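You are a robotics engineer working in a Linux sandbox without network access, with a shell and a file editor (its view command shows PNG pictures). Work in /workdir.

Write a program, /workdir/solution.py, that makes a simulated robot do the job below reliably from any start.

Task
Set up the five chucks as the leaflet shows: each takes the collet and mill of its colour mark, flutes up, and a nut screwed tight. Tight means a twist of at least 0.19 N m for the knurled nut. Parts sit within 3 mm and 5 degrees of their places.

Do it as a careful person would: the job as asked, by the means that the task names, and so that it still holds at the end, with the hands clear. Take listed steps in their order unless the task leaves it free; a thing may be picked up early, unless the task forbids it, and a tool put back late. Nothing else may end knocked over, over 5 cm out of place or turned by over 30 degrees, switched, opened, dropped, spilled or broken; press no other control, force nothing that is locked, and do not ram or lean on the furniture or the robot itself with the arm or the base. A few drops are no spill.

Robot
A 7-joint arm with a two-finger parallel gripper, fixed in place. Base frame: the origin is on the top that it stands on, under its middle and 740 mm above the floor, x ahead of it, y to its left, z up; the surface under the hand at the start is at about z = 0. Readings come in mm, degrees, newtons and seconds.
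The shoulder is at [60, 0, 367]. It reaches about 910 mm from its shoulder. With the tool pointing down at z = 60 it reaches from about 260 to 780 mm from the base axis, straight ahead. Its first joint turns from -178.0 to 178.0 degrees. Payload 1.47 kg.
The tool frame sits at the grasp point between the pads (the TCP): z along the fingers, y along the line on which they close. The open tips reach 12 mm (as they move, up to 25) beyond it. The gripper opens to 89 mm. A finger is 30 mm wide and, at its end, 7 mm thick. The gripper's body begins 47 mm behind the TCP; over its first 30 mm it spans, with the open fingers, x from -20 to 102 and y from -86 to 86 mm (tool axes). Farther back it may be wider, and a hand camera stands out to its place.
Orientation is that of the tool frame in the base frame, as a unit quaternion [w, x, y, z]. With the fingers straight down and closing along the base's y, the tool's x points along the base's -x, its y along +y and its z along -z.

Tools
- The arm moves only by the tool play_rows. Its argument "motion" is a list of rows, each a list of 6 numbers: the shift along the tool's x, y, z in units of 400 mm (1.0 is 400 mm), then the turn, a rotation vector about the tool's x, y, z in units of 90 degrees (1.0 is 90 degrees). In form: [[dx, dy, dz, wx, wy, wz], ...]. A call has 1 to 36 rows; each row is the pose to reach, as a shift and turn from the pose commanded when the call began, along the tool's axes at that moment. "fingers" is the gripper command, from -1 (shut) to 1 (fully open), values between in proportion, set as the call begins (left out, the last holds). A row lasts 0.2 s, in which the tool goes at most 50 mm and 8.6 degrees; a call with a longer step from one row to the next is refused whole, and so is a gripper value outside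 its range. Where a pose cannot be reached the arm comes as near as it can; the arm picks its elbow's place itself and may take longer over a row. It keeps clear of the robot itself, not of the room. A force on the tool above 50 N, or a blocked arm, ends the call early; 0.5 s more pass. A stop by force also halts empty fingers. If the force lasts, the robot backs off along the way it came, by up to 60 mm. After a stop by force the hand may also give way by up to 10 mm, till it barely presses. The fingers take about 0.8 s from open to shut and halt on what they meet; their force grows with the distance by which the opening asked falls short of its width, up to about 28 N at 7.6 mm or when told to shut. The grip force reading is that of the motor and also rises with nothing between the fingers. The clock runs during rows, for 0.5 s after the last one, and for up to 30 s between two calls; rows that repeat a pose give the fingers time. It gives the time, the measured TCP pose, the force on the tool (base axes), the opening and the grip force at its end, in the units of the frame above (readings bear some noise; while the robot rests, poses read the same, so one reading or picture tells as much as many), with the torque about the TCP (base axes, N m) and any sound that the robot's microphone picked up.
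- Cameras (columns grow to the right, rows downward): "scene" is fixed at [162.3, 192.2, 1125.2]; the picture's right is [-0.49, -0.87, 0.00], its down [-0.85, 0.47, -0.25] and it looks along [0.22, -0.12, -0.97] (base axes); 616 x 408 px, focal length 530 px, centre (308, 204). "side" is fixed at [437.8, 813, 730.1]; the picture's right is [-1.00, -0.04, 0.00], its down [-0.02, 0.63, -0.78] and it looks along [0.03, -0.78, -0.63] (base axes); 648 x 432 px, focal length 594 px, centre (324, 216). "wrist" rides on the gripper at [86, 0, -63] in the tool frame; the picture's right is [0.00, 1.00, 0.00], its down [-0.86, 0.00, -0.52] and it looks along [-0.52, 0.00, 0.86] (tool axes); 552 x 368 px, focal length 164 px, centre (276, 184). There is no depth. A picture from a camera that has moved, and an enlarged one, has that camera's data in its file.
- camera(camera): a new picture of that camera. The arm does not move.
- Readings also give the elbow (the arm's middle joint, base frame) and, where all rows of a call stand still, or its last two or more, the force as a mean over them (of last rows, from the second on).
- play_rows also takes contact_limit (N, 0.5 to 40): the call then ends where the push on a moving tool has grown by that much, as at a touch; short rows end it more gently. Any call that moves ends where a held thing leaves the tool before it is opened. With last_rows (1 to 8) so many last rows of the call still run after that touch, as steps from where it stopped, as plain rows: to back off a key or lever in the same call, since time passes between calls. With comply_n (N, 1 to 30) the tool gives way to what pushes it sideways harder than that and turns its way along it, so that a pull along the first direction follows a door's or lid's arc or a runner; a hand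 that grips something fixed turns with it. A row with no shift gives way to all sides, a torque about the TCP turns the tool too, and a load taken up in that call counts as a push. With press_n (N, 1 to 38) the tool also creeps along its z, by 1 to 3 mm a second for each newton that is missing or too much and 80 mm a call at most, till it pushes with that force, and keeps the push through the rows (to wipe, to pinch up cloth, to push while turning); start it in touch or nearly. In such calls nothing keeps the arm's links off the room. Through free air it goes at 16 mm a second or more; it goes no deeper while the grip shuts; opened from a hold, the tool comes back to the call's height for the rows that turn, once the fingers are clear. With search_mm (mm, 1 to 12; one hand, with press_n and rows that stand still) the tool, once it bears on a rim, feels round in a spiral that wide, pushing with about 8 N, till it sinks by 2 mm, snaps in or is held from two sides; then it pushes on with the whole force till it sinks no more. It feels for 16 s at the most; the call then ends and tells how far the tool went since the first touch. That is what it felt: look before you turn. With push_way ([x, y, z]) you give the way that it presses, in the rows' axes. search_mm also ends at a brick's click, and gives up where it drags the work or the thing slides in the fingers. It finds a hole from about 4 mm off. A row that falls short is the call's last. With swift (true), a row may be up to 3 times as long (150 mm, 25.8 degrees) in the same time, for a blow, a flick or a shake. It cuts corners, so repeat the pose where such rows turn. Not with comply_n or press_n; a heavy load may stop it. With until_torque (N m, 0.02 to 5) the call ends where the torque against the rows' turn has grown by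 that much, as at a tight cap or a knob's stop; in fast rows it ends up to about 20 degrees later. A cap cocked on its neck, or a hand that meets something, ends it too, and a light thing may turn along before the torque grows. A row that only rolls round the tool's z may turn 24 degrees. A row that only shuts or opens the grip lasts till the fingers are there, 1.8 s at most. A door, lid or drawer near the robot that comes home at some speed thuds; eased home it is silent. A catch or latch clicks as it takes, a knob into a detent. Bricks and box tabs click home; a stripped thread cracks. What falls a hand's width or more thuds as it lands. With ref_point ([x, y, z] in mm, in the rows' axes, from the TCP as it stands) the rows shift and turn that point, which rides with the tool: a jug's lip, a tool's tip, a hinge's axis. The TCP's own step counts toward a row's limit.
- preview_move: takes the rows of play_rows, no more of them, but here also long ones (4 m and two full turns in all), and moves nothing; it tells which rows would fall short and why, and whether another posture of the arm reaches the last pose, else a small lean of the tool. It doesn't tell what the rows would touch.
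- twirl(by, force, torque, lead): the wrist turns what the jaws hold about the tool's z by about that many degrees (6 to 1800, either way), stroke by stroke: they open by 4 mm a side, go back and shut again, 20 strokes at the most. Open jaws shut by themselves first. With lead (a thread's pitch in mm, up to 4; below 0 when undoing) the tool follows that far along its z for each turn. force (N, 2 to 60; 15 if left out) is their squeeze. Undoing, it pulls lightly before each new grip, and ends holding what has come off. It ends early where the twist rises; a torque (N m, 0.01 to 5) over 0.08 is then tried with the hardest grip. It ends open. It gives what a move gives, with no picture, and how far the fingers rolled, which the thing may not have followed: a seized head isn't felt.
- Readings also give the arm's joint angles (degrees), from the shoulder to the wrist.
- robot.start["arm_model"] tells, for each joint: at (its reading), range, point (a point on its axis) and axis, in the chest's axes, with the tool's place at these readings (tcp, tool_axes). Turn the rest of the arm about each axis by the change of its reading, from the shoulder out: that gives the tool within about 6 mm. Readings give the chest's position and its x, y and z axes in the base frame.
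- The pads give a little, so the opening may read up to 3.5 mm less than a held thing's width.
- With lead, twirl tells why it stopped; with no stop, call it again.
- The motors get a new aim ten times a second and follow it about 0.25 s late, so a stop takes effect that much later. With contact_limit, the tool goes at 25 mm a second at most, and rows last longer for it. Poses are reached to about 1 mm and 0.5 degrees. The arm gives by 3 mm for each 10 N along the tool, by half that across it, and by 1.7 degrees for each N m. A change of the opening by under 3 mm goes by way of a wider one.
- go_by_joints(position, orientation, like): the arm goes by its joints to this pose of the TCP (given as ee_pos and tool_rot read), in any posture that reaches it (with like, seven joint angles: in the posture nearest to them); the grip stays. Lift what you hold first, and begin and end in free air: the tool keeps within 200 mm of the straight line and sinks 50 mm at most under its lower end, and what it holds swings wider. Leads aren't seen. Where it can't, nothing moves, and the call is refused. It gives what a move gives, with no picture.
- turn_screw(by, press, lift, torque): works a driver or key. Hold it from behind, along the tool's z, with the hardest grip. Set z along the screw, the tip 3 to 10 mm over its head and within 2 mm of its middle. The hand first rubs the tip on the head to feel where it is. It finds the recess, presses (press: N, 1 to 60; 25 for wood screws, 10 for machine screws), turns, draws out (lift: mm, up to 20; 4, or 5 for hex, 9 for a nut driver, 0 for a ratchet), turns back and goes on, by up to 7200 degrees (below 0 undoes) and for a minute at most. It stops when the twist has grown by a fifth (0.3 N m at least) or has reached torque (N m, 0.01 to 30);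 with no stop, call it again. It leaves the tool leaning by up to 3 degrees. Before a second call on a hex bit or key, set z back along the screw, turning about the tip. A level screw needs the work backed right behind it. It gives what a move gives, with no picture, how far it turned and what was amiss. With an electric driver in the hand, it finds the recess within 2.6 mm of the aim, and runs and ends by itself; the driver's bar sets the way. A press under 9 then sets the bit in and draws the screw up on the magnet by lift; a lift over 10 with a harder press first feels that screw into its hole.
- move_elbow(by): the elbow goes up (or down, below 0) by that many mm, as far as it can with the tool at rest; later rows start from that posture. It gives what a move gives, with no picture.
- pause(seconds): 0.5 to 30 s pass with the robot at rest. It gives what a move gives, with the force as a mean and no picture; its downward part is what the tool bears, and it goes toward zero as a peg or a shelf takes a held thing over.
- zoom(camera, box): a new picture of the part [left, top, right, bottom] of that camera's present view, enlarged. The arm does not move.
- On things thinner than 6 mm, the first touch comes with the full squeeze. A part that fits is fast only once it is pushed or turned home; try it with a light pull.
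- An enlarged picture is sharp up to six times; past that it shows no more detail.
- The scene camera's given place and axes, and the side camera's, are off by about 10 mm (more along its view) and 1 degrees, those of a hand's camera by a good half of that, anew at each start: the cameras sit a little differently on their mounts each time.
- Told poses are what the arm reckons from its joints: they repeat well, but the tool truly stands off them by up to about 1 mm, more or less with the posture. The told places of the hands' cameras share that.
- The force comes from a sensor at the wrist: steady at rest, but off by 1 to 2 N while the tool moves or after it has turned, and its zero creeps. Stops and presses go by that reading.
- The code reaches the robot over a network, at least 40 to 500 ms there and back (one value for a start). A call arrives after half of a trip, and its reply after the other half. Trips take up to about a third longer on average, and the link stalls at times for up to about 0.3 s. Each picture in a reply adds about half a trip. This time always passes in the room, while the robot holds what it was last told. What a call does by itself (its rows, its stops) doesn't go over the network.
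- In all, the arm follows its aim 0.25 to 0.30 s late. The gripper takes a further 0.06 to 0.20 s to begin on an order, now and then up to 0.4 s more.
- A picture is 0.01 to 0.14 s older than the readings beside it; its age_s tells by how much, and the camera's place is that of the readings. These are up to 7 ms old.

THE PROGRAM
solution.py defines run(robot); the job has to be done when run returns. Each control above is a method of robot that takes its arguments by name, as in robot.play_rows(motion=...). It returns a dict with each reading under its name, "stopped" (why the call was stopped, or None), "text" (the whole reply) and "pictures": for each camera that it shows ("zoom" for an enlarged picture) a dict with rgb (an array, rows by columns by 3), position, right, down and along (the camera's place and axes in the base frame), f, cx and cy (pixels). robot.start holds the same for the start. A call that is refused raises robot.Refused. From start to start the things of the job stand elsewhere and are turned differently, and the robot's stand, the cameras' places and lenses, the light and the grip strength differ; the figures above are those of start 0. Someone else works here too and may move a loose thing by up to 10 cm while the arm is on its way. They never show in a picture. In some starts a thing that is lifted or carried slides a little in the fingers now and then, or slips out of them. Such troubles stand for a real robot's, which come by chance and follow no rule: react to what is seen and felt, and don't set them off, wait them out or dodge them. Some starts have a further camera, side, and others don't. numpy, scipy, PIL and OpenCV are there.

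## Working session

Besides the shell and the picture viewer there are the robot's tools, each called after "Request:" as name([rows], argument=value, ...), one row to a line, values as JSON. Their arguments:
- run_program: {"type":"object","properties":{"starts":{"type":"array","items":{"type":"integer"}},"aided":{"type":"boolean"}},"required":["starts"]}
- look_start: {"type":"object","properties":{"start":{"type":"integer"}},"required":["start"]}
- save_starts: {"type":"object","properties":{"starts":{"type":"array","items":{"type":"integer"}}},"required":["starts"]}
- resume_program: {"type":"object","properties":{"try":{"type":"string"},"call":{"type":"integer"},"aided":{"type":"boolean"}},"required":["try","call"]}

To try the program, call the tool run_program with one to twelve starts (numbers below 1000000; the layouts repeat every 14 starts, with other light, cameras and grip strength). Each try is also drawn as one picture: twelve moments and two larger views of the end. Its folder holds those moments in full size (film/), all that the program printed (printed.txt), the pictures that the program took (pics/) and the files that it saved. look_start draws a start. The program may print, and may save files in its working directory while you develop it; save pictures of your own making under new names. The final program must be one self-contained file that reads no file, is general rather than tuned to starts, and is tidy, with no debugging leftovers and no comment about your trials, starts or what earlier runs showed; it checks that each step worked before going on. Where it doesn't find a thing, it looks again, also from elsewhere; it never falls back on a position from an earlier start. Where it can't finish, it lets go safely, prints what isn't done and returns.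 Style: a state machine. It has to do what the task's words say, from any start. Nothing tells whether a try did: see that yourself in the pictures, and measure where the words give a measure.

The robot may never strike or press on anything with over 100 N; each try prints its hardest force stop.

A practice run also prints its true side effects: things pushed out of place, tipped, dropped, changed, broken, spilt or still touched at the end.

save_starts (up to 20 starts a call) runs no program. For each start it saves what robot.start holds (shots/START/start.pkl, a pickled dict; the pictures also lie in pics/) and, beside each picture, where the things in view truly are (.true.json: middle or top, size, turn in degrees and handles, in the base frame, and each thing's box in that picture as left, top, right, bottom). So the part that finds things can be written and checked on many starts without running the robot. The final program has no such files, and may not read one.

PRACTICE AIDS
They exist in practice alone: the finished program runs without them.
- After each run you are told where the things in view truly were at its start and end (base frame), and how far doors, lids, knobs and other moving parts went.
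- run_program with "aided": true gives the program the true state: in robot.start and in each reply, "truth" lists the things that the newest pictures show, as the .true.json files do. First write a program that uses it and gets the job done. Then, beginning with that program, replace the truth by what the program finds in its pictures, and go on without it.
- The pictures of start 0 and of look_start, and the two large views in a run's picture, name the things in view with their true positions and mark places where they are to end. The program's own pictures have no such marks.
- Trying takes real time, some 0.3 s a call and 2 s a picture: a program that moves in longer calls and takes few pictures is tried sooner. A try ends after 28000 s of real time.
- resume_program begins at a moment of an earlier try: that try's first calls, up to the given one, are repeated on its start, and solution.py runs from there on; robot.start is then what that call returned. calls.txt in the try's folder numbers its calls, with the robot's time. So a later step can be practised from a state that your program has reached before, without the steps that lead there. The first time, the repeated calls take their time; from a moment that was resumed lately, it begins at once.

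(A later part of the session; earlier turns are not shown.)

View /workdir/view/a.png

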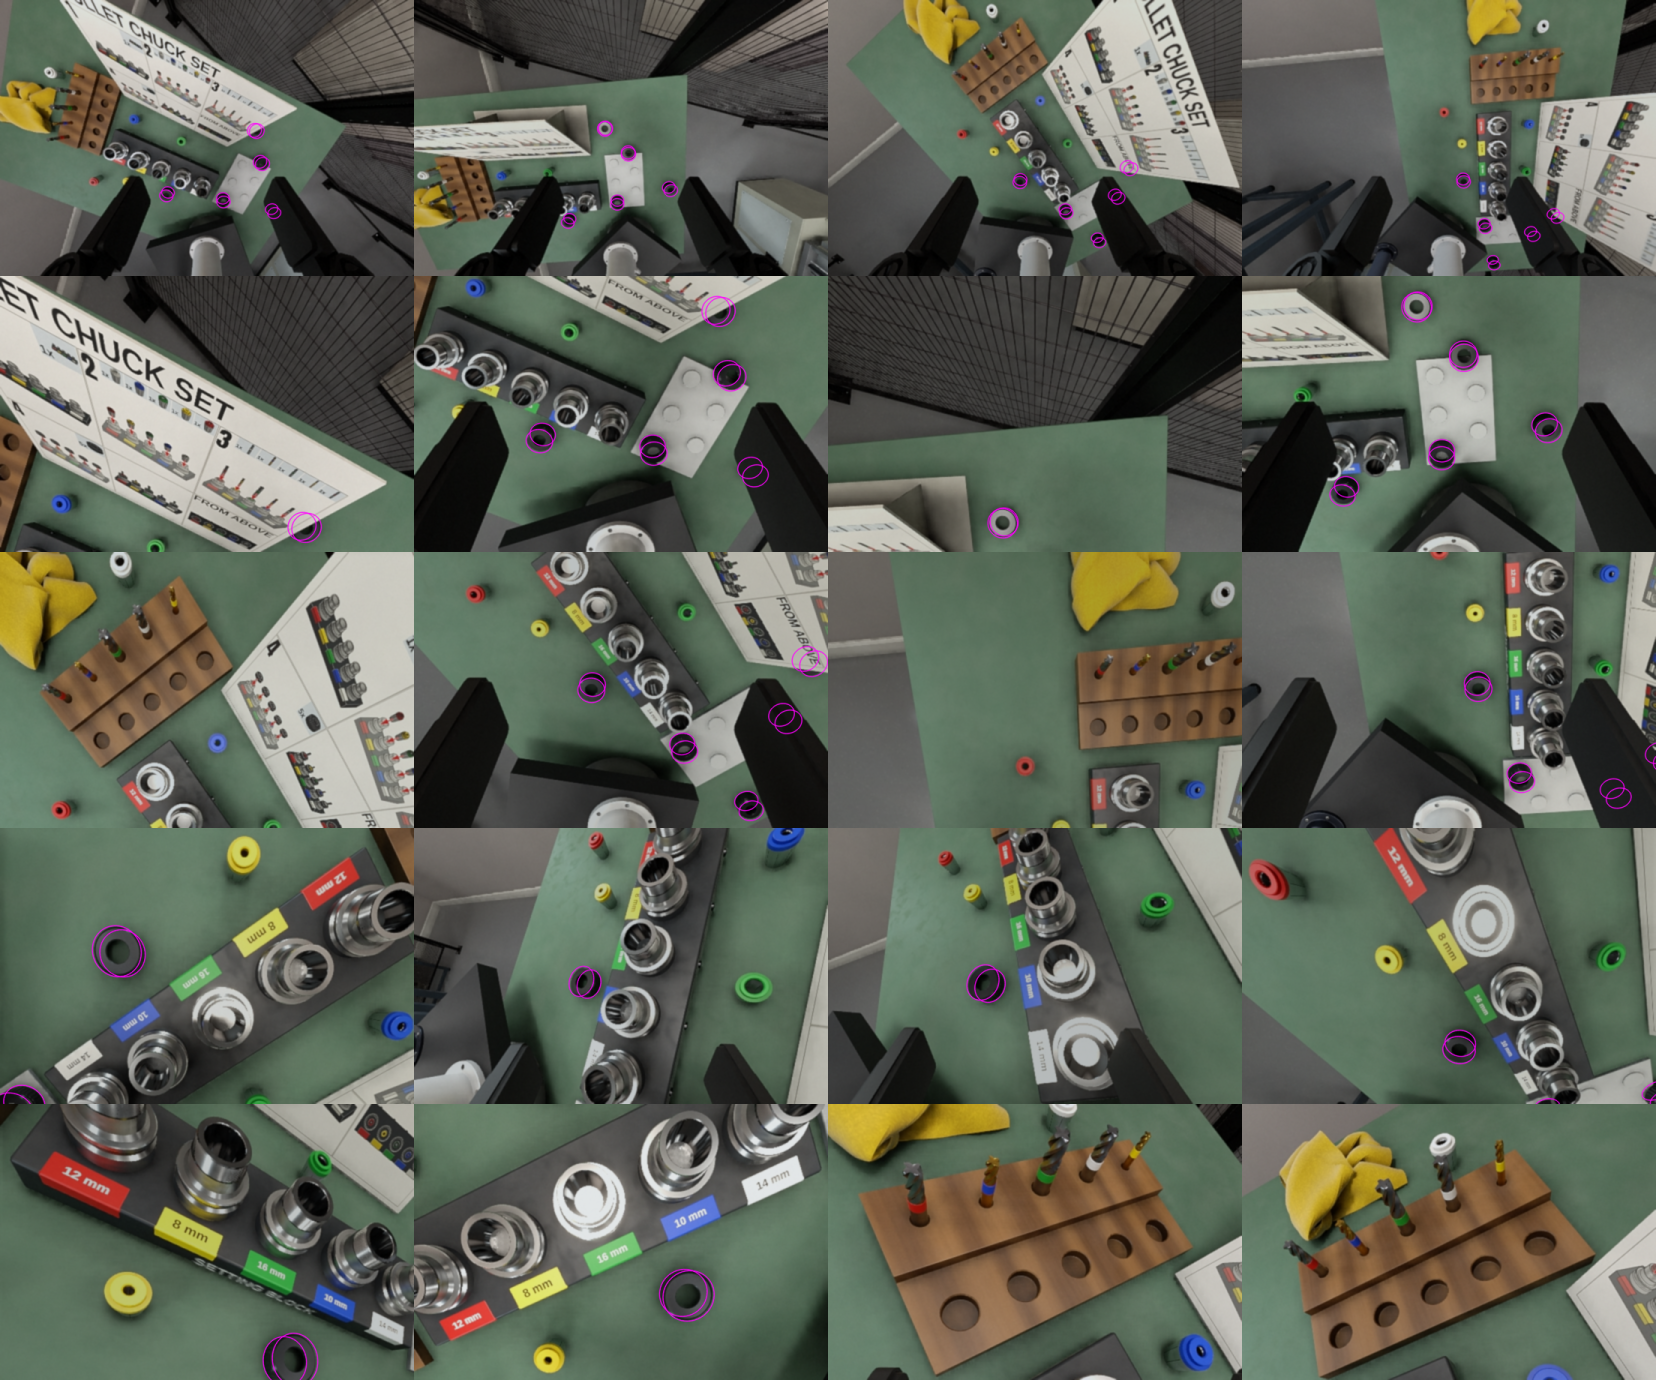

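```bash
cd /workdir/dev && ls && ls src && wc -l src/* && cat mk.sh && cat src/10_head.py src/11_dev.py src/20_geom.py
```

```text
all0.py
ba.py
base.py
caps.py
col.py
e1.py
e2.py
e3.py
e4.py
e5.py
e6.py
ed.py
f1.py
hook.py
kin.py
lg.py
load.py
m.py
meas.py
mk.sh
ml.py
mont.py
p1.py
p2.py
p3.py
p4.py
p5.py
par.sh
rec.py
recal.py
src
t1.py
t2.py
t3.py
t4.py
t5.py
tr.py
v1.py
10_head.py
11_dev.py
20_geom.py
30_arm_model.py
40_motion.py
50_vision.py
60_bench.py
70_parts.py
80_plan.py
90_job.py
   25 src/10_head.py
    5 src/11_dev.py
  122 src/20_geom.py
  165 src/30_arm_model.py
  161 src/40_motion.py
  284 src/50_vision.py
  204 src/60_bench.py
  243 src/70_parts.py
  205 src/80_plan.py
  332 src/90_job.py
 1746 total
#!/bin/bash
cd /workdir/dev; cat src/*.py rec.py "$@" > ../solution.py; python -c "
import ast;ast.parse(open('/workdir/solution.py').read())"; wc -l ../solution.py
"""Sets up five collet chucks: all collets, then all mills, then all nuts.

The wrist camera surveys the bench and is calibrated on the block's labels.
Every grasp and route is planned against a model of the arm and the bench,
and each step is checked by sight or touch before the next one begins.
Lengths are in mm and angles in degrees, in the base frame unless stated.
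"""
from enum import Enum, auto
from functools import cached_property, lru_cache, partial
from itertools import product
from operator import attrgetter
from typing import NamedTuple

import cv2
import numpy as np
from scipy.optimize import least_squares, linear_sum_assignment
from scipy.spatial.transform import Rotation

UP = np.array([0., 0., 1.])


class Trouble(Exception):
    """A step did not go as planned."""


NOTES = []
def note(*what):
    NOTES.append((len(globals().get('LOG', [])),) + what)


# ---------------------------------------------------------------- geometry

def unit(v):
    return v / np.maximum(np.linalg.norm(v, axis=-1, keepdims=True), 1e-9)


def length(v):
    return np.linalg.norm(v, axis=-1)


def wrap(angle):
    return (angle + 180) % 360 - 180


def bearing(y, x):
    return np.degrees(np.arctan2(y, x))


def angle_between(a, b):
    return np.degrees(np.arccos(np.clip((unit(a) * unit(b)).sum(-1), -1, 1)))


def rot(axis, angle):
    """Rotations about the x (0), y (1) or z (2) axis."""
    a = np.radians(np.asarray(angle, float))
    i, j = (axis + 1) % 3, (axis + 2) % 3
    R = np.zeros(a.shape + (3, 3))
    R[..., axis, axis] = 1
    R[..., i, i] = R[..., j, j] = np.cos(a)
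    R[..., j, i], R[..., i, j] = np.sin(a), -np.sin(a)
    return R


def turn(vector):
    return Rotation.from_rotvec(np.radians(vector)).as_matrix()


def turn_of(R):
    return np.degrees(Rotation.from_matrix(R).as_rotvec())


def swing(a, b):
    """The least rotation that takes direction a to direction b."""
    return turn(unit(np.cross(a, b) + [1e-7, 0, 0]) * angle_between(a, b))


def transposed(R):
    return np.swapaxes(R, -1, -2)


def circle(radius, z, count=48):
    a = np.linspace(0, 2 * np.pi, count, endpoint=False)
    return np.c_[radius * np.cos(a), radius * np.sin(a), np.full(count, float(z))]


def grid(xs, ys, zs):
    return np.stack(np.meshgrid(xs, ys, zs), -1).reshape(-1, 3).astype(float)


class Frame(NamedTuple):
    """A place p and axes R; both may be stacks of many."""
    p: np.ndarray
    R: np.ndarray = np.eye(3)

    @staticmethod
    def flat(x, y, yaw=0., z=0.):
        return Frame(np.array([x, y, z], float), rot(2, yaw))

    @property
    def z(self):
        return self.R[..., 2]

    def point(self, v):
        return self.p + self.R @ np.asarray(v, float)

    def points(self, vs):
        return self.p[..., None, :] + vs @ transposed(self.R)

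    def local(self, vs):
        return (vs - self.p) @ self.R

    def moved(self, shift):
        return Frame(self.p + shift, self.R)

    def pick(self, index):
        return Frame(self.p[index], self.R[index])

    def inverse(self):
        back = transposed(self.R)
        return Frame(-(back @ self.p[..., None])[..., 0], back)

    def __matmul__(self, other):
        return Frame(self.p + (self.R @ other.p[..., None])[..., 0], self.R @ other.R)


class Solid(NamedTuple):
    """A box, or a cylinder about z, that spans low..high in its frame."""
    frame: Frame
    low: tuple
    high: tuple
    round: bool = False

    @staticmethod
    def cylinder(frame, radius, bottom, top):
        return Solid(frame, (-radius, -radius, bottom), (radius, radius, top), True)

    def distance(self, points):
        v = self.frame.local(points)
        x, y, z = (np.maximum(self.low[k] - v[..., k], v[..., k] - self.high[k]) for k in range(3))
        if self.round:
            x, y = np.hypot(v[..., 0], v[..., 1]) - self.high[0], -np.inf
        outside = np.sqrt(np.maximum(x, 0) ** 2 + np.maximum(y, 0) ** 2 + np.maximum(z, 0) ** 2)
        return outside + np.minimum(np.maximum(np.maximum(x, y), z), 0)


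def distance_to(solids, points):
    nearest = np.full(points.shape[:-1], 1e4)
    for solid in solids:
        nearest = np.minimum(nearest, solid.distance(points))
    return nearest
```

```bash
cd /workdir/dev && cat src/30_arm_model.py src/40_motion.py
```

```text
# --------------------------------------------------------- model of the arm

SHOULDER = np.array([60., 0., 367.])
UPPER, UPPER_OFFSET, FORE, FORE_OFFSET = 293., 52.5, 342.5, 77.5
WRIST_TO_TOOL = np.array([-76., 0., 246.8])
JOINT_LOW = np.array([-175., -116, -175, -3, -175, -95, -175])
JOINT_HIGH = np.array([175., 118, 175, 181, 175, 178, 175])
WIDE = 88.
PLATE = Solid(Frame.flat(0, 0), (-145, -128, 75), (135, 205, 100))
STAND = [PLATE,
         Solid.cylinder(Frame.flat(0, 0), 107, 0, 75),
         Solid.cylinder(Frame.flat(60, 0), 63, 100, 110),
         Solid.cylinder(Frame.flat(60, 0), 46, 100, 367),
         Solid.cylinder(Frame.flat(-100, 160), 45, 100, 1500)]


def link_frames(q):
    """The frames of the seven links at joint angles q; the last is the tool's."""
    q = np.asarray(q, float)
    R1 = rot(2, q[..., 0])
    R2 = R1 @ rot(1, q[..., 1])
    R3 = R2 @ rot(2, q[..., 2])
    R4 = R3 @ rot(1, q[..., 3])
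    R5 = R4 @ rot(2, q[..., 4])
    R6 = R5 @ rot(1, q[..., 5])
    elbow = SHOULDER + R3 @ [UPPER_OFFSET, 0, UPPER]
    wrist = elbow + R4 @ [-FORE_OFFSET, 0, FORE]
    shoulder = np.broadcast_to(SHOULDER, elbow.shape)
    return [Frame(shoulder, R1), Frame(shoulder, R2), Frame(elbow, R3), Frame(elbow, R4),
            Frame(wrist, R5), Frame(wrist, R6),
            Frame(wrist + R6 @ WRIST_TO_TOOL, R6 @ rot(2, q[..., 6] + 180))]


def tool_at(q):
    return link_frames(q)[-1]


def postures(tool, roll):
    """The four postures that reach tool with the last joint at roll; NaN if none."""
    R6 = tool.R @ rot(2, 180 - roll)
    span = tool.p - R6 @ WRIST_TO_TOOL - SHOULDER
    way = unit(span)
    upper, fore = np.hypot(UPPER, UPPER_OFFSET), np.hypot(FORE, FORE_OFFSET)
    crank = np.arctan2(FORE_OFFSET, FORE)
    found = []
    with np.errstate(invalid='ignore', divide='ignore'):
        bend = np.arccos((length(span) ** 2 - upper ** 2 - fore ** 2) / (2 * upper * fore))
        q4 = np.degrees(bend + np.arctan2(UPPER_OFFSET, UPPER) + crank)
        cone = np.arctan2(upper * np.sin(bend), fore + upper * np.cos(bend)) + crank
        along = (R6[..., 1] * way).sum(-1)
        across = R6[..., 1] - along[..., None] * way
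        share = (-along / (length(across) * np.tan(cone)))[..., None]
        across = unit(across)
        for side in (1, -1):
            out = share * across + side * np.sqrt(1 - share ** 2) * np.cross(way, across)
            z4 = np.cos(cone)[..., None] * way + np.sin(cone)[..., None] * out
            y4 = np.cross(way, out)
            R4 = np.stack([np.cross(y4, z4), y4, z4], -1)
            R3, W = R4 @ rot(1, -q4), transposed(R4) @ R6
            q1 = bearing(R3[..., 1, 2], R3[..., 0, 2])
            q2 = angle_between(R3[..., 2], UP)
            q3 = bearing(R3[..., 2, 1], -R3[..., 2, 0])
            rest = [q4, bearing(-W[..., 0, 1], W[..., 1, 1]), bearing(-W[..., 2, 0], W[..., 2, 2]),
                    np.broadcast_to(roll, q1.shape)]
            found.append(np.stack([q1, q2, q3] + rest, -1))
            found.append(np.stack([wrap(q1 + 180), -q2, wrap(q3 + 180)] + rest, -1))
    return np.stack(found, -2)


def nearest_posture(tool, q):
    """The posture nearest to q that reaches tool with the same last joint."""
    options = postures(tool, q[..., 6])
    change = np.nan_to_num(np.abs(options - q[..., None, :]).max(-1), nan=1e3)
    return np.take_along_axis(options, change.argmin(-1)[..., None, None], -2)[..., 0, :]


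def plain_posture(azimuth, reach, height, lean=0., roll=0.):
    """The arm in one upright plane, with the tool leaning outward by lean."""
    tool = Frame(np.array([SHOULDER[0] + reach, 0., height]), rot(1, -lean) @ rot(0, 180))
    options = postures(tool, np.array(0.))
    q = options[np.nan_to_num(np.abs(options[:, [0, 2, 4]]).sum(1), nan=1e3).argmin()]
    return q + [azimuth, 0, 0, 0, 0, 0, roll]


def joint_margin(q):
    return np.nan_to_num(np.minimum(q - JOINT_LOW, JOINT_HIGH - q).min(-1), nan=-1e3)


def azimuth_of(point):
    return bearing(point[..., 1] - SHOULDER[1], point[..., 0] - SHOULDER[0])


def reach_of(point):
    return length(point[..., :2] - SHOULDER[:2])


def tip_reach(opening):
    """How far the fingertips stand beyond the tool's origin."""
    return np.sqrt(55 ** 2 - (opening / 2 - 9) ** 2) - 30


def beads(start, end, radius, end_radius=None):
    """A row of spheres, each as x, y, z and radius."""
    end_radius = end_radius or radius
    count = int(np.ceil(length(np.subtract(end, start)) / (.9 * min(radius, end_radius)))) + 1
    return np.c_[np.linspace(start, end, count), np.linspace(radius, end_radius, count)]


LINK_SPHERES = [
    beads((0, -8, 0), (0, 60, 0), 47),
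    np.r_[beads((0, 75, 0), (0, 70, 110), 42), beads((0, 40, 135), (0, 0, 140), 47),
          beads((0, 0, 170), (0, 0, 200), 47)],
    np.r_[beads((-52, 0, -80), (-52, 0, 0), 47), beads((0, 15, 0), (0, -60, 0), 45)],
    np.r_[beads((0, -70, 0), (-65, -65, 75), 40), beads((-77, 0, 90), (-77, 0, 180), 43)],
    np.r_[beads((0, -15, -140), (0, -70, -75), 32, 22), beads((0, -75, -55), (0, -75, -30), 22),
          beads((0, -58, 0), (0, -30, 0), 38)],
    np.r_[beads((0, 0, 0), (0, 22, 0), 39), beads((-38, 10, 0), (-38, 10, 30), 40),
          beads((-76, 0, -10), (-76, 0, 100), 39)]]
PALM_SPHERES = np.r_[beads((0, -30, -70), (0, 30, -70), 23), beads((0, -24, -100), (0, 24, -100), 30),
                     beads((0, -10, -130), (0, 10, -130), 38), beads((-42, 0, -95), (-42, 0, -110), 20),
                     beads((50, 0, -114), (72, 0, -98), 11), [[91, 0, -80, 24]]]


@lru_cache
def finger_spheres(opening):
    half, tip = opening / 2, tip_reach(opening)
    knuckle = np.arctan2(tip + 30, half - 9) - np.radians(24.5)
    one = [[x, half + 3.5, tip - back, 4] for x in (-12, -4, 4, 12) for back in (3, 10)]
    one += [[x, half + 7.5, tip - back, 8] for x in (-8, 8) for back in (19, 33)]
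    one += [[x, half + out, tip - back, 10] for x in (-7, 7) for out, back in ((12, 48), (24, 62))]
    one += [[0, 33 + 49 * np.cos(knuckle), -91 + 49 * np.sin(knuckle), 10.5]]
    return np.r_[one, np.multiply(one, [1, -1, 1, 1])]


def hand_spheres(opening, load=None):
    spheres = [finger_spheres(round(float(opening))), PALM_SPHERES]
    return np.concatenate(spheres if load is None else spheres + [load])


def gap(frame, spheres, solids):
    """The least distance between the solids and the spheres that ride on frame."""
    return (distance_to(solids, frame.points(spheres[:, :3])) - spheres[:, 3]).min(-1)


def arm_gap(frames, solids):
    centres = np.concatenate([frames[k].points(LINK_SPHERES[k][:, :3]) for k in range(2, 6)], -2)
    return (distance_to(solids, centres) - np.concatenate(LINK_SPHERES[2:])[:, 3]).min(-1)


def self_gap(frames):
    """How far the robot is from where its own guard against self-collision sets in."""
    guarded = [spheres + [0, 0, 0, 24] for spheres in LINK_SPHERES]
    guarded.append(np.r_[finger_spheres(WIDE)[::2] + [0, 0, 0, 10], PALM_SPHERES + [0, 0, 0, 22]])
    gaps = []
    for k in range(2, 7):
        centres = frames[k].points(guarded[k][:, :3])
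        nearest = distance_to(STAND, centres)
        for j in range(k - 2 if k > 4 else k - 3):
            others = frames[j].points(LINK_SPHERES[j][:, :3])
            between = length(centres[..., None, :] - others[..., None, :, :]) - LINK_SPHERES[j][:, 3]
            nearest = np.minimum(nearest, between.min(-1))
        gaps.append((nearest - guarded[k][:, 3]).min(-1))
    return np.min(gaps, 0)


# ------------------------------------------------------------------ motion

class Space(NamedTuple):
    """What a move has to keep clear of, and the spheres of the hand that moves."""
    things: list
    walls: list
    hand: np.ndarray

    def gaps(self, q):
        """The clearances from the things, from the walls and from the robot itself."""
        frames = link_frames(q)
        return np.stack([np.minimum(gap(frames[6], self.hand, solids), arm_gap(frames, solids) - 8)
                         for solids in (self.things, self.walls)] + [self_gap(frames)], -1)


class Router:
    """Finds a chain of straight joint moves from one posture to another."""
    MARGINS = np.array([25., 10., 12.])
    WEIGHTS = np.array([1, 1, .8, .8, .5, .5, .3])

    def __init__(self, space, start, goal):
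        self.space, self.start, self.goal = space, start, goal
        self.ends = [(tool_at(q).p, space.gaps(q)) for q in (start, goal)]

    def clear(self, qs):
        place = tool_at(qs).p
        need = self.MARGINS
        for end, gaps in self.ends:
            need = np.minimum(need, gaps - 3 + .06 * length(place - end)[:, None])
        return (self.space.gaps(qs) >= need).all(-1)

    def joined(self, a, b):
        qs = np.linspace(a, b, int(np.abs(b - a).max() / 2.5) + 3)[1:-1]
        return self.clear(qs[::5]).all() and self.clear(qs).all()

    def cost(self, *stops):
        return length(np.diff(stops, axis=0) * self.WEIGHTS).sum()

    def stopovers(self):
        """Postures by which a route may go: the likely ones first, then scattered ones."""
        likely, scattered, chance = [], [], np.random.default_rng(0)
        for share in (0, .5, 1):
            between = self.start + share * (self.goal - self.start)
            tool = tool_at(between)
            outward = rot(2, azimuth_of(tool.p))
            for shift in grid((120, 0, -80, -180), (0, -100, 100), (0, 60, 130, 220)):
                likely.append(nearest_posture(tool.moved(outward @ shift), between))
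            for reach, height, lean in product((330, 430, 530), (230, 330, 430), (0, 25)):
                likely.append(plain_posture(azimuth_of(tool.p), reach, height, lean, between[6]))
            scattered += list(between + chance.normal(0, 12, (100, 7)) / self.WEIGHTS)
        for stops in map(np.array, (likely, scattered)):
            stops = stops[joint_margin(stops) > 5]
            yield from sorted(stops[self.clear(stops)], key=lambda stop: self.cost(self.start, stop, self.goal))

    def extend(self, ways, stop):
        """Leads one of the known ways from an end on to stop, if that can be done."""
        for way in ways[:1] + sorted(ways[1:], key=lambda way: self.cost(way[-1], stop))[:2]:
            if self.joined(way[-1], stop):
                ways.append(way + [stop])
                return ways[-1]
        return None

    def straighten(self, stops):
        for k in range(len(stops) - 1, 1, -1):
            if self.joined(stops[0], stops[k]):
                return stops[:1] + self.straighten(stops[k:])
        return stops[:1] + self.straighten(stops[1:]) if stops else []

    def find(self):
        if self.joined(self.start, self.goal):
            return [self.start, self.goal]
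        ways_out, ways_in = [[self.start]], [[self.goal]]
        for stop in self.stopovers():
            out, back = self.extend(ways_out, stop), self.extend(ways_in, stop)
            if out and back:
                return self.straighten(out + back[-2::-1])
        raise Trouble("there is no clear route")


def short_legs(a, b):
    """Splits a joint move until the tool stays near the straight line on each leg."""
    place = tool_at(np.linspace(a, b, 11)).p
    stray = length(place - np.linspace(place[0], place[-1], 11)).max()
    sink = min(place[0, 2], place[-1, 2]) - place[:, 2].min()
    if stray < 140 and sink < 30:
        return [b]
    return short_legs(a, (a + b) / 2) + short_legs((a + b) / 2, b)


class Arm:
    """The robot's controls, with the latest readings and the commanded pose."""

    def __init__(self, robot):
        self.robot = robot
        self.read(robot.start)
        self.aim = self.tool

    def read(self, reply):
        self.reply = reply
        axes = Rotation.from_quat(np.roll(reply["tool_rot"], -1)).as_matrix()
        self.tool = Frame(np.array(reply["ee_pos"], float), axes)
        self.q = np.array(reply["joint angles"], float)
        self.opening = reply["opening"]
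        self.force = np.array(reply.get("mean force", reply["force"]), float)
        self.torque = np.array(reply["wrist_torque"], float)

    def call(self, control, goal, **arguments):
        """Runs a control that is to end at goal, and tells whether it got there."""
        try:
            self.read(getattr(self.robot, control)(**arguments))
        except self.robot.Refused as refusal:
            raise Trouble(f"{control} was refused: {refusal}") from None
        halted = self.reply["stopped"] or any(word in self.reply["text"] for word in ("stopped", "out of reach"))
        arrived = not halted and length(self.tool.p - goal.p) < 6
        self.aim = goal if arrived else self.tool
        return arrived

    def line(self, goal, step=35., turn_step=8., opening=None, **options):
        """Moves the tool straight to goal, by at most step and turn_step a row."""
        change = self.aim.inverse() @ goal
        shift, twist = change.p, turn_of(change.R)
        count = int(np.clip(np.ceil(max(length(shift) / step, length(twist) / turn_step)), 1, 36))
        rows = np.outer(np.arange(1, count + 1) / count, np.r_[shift / 400, twist / 90])
        if opening is not None:
            options["fingers"] = float(np.clip(opening / 44.4 - 1, -1, 1))
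        return self.call("play_rows", goal, motion=rows.tolist(), **options)

    def move(self, goal, **options):
        if not self.line(goal, **options):
            raise Trouble("a move through free air ended early")

    def roll(self, angle, step, lead=0., **options):
        """Turns the tool about its z, advancing by lead a turn; gives how far it turned."""
        start, joint = self.aim, self.q[6]
        shares = np.linspace(0, 1, int(np.ceil(abs(angle) / step)) + 1)[1:]
        goal = start @ Frame(UP * lead * angle / 360, rot(2, angle))
        rows = np.outer(shares, [0, 0, lead * angle / 360 / 400, 0, 0, angle / 90])
        if not self.call("play_rows", goal, motion=rows.tolist(), **options):
            x, y, _ = self.tool.R[:, 0] @ start.R
            angle = self.q[6] - joint + wrap(bearing(y, x) - self.q[6] + joint)
            self.aim = start @ Frame(UP * lead * angle / 360, rot(2, angle))
        return angle

    def grip(self, opening):
        self.line(self.aim, opening=opening)

    def rest(self):
        self.call("pause", self.aim, seconds=.5)

    def travel(self, goal, space):
        """Goes by the joints to the posture goal, clear of everything in space."""
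        stops = Router(space, self.q, goal).find()
        for a, b in zip(stops, stops[1:]):
            for q in short_legs(a, b):
                tool = tool_at(q)
                quaternion = np.roll(Rotation.from_matrix(tool.R).as_quat(), 1)
                if not self.call("go_by_joints", tool, position=tool.p.tolist(),
                                 orientation=quaternion.tolist(), like=q.tolist()):
                    raise Trouble("a move by the joints ended early")
```

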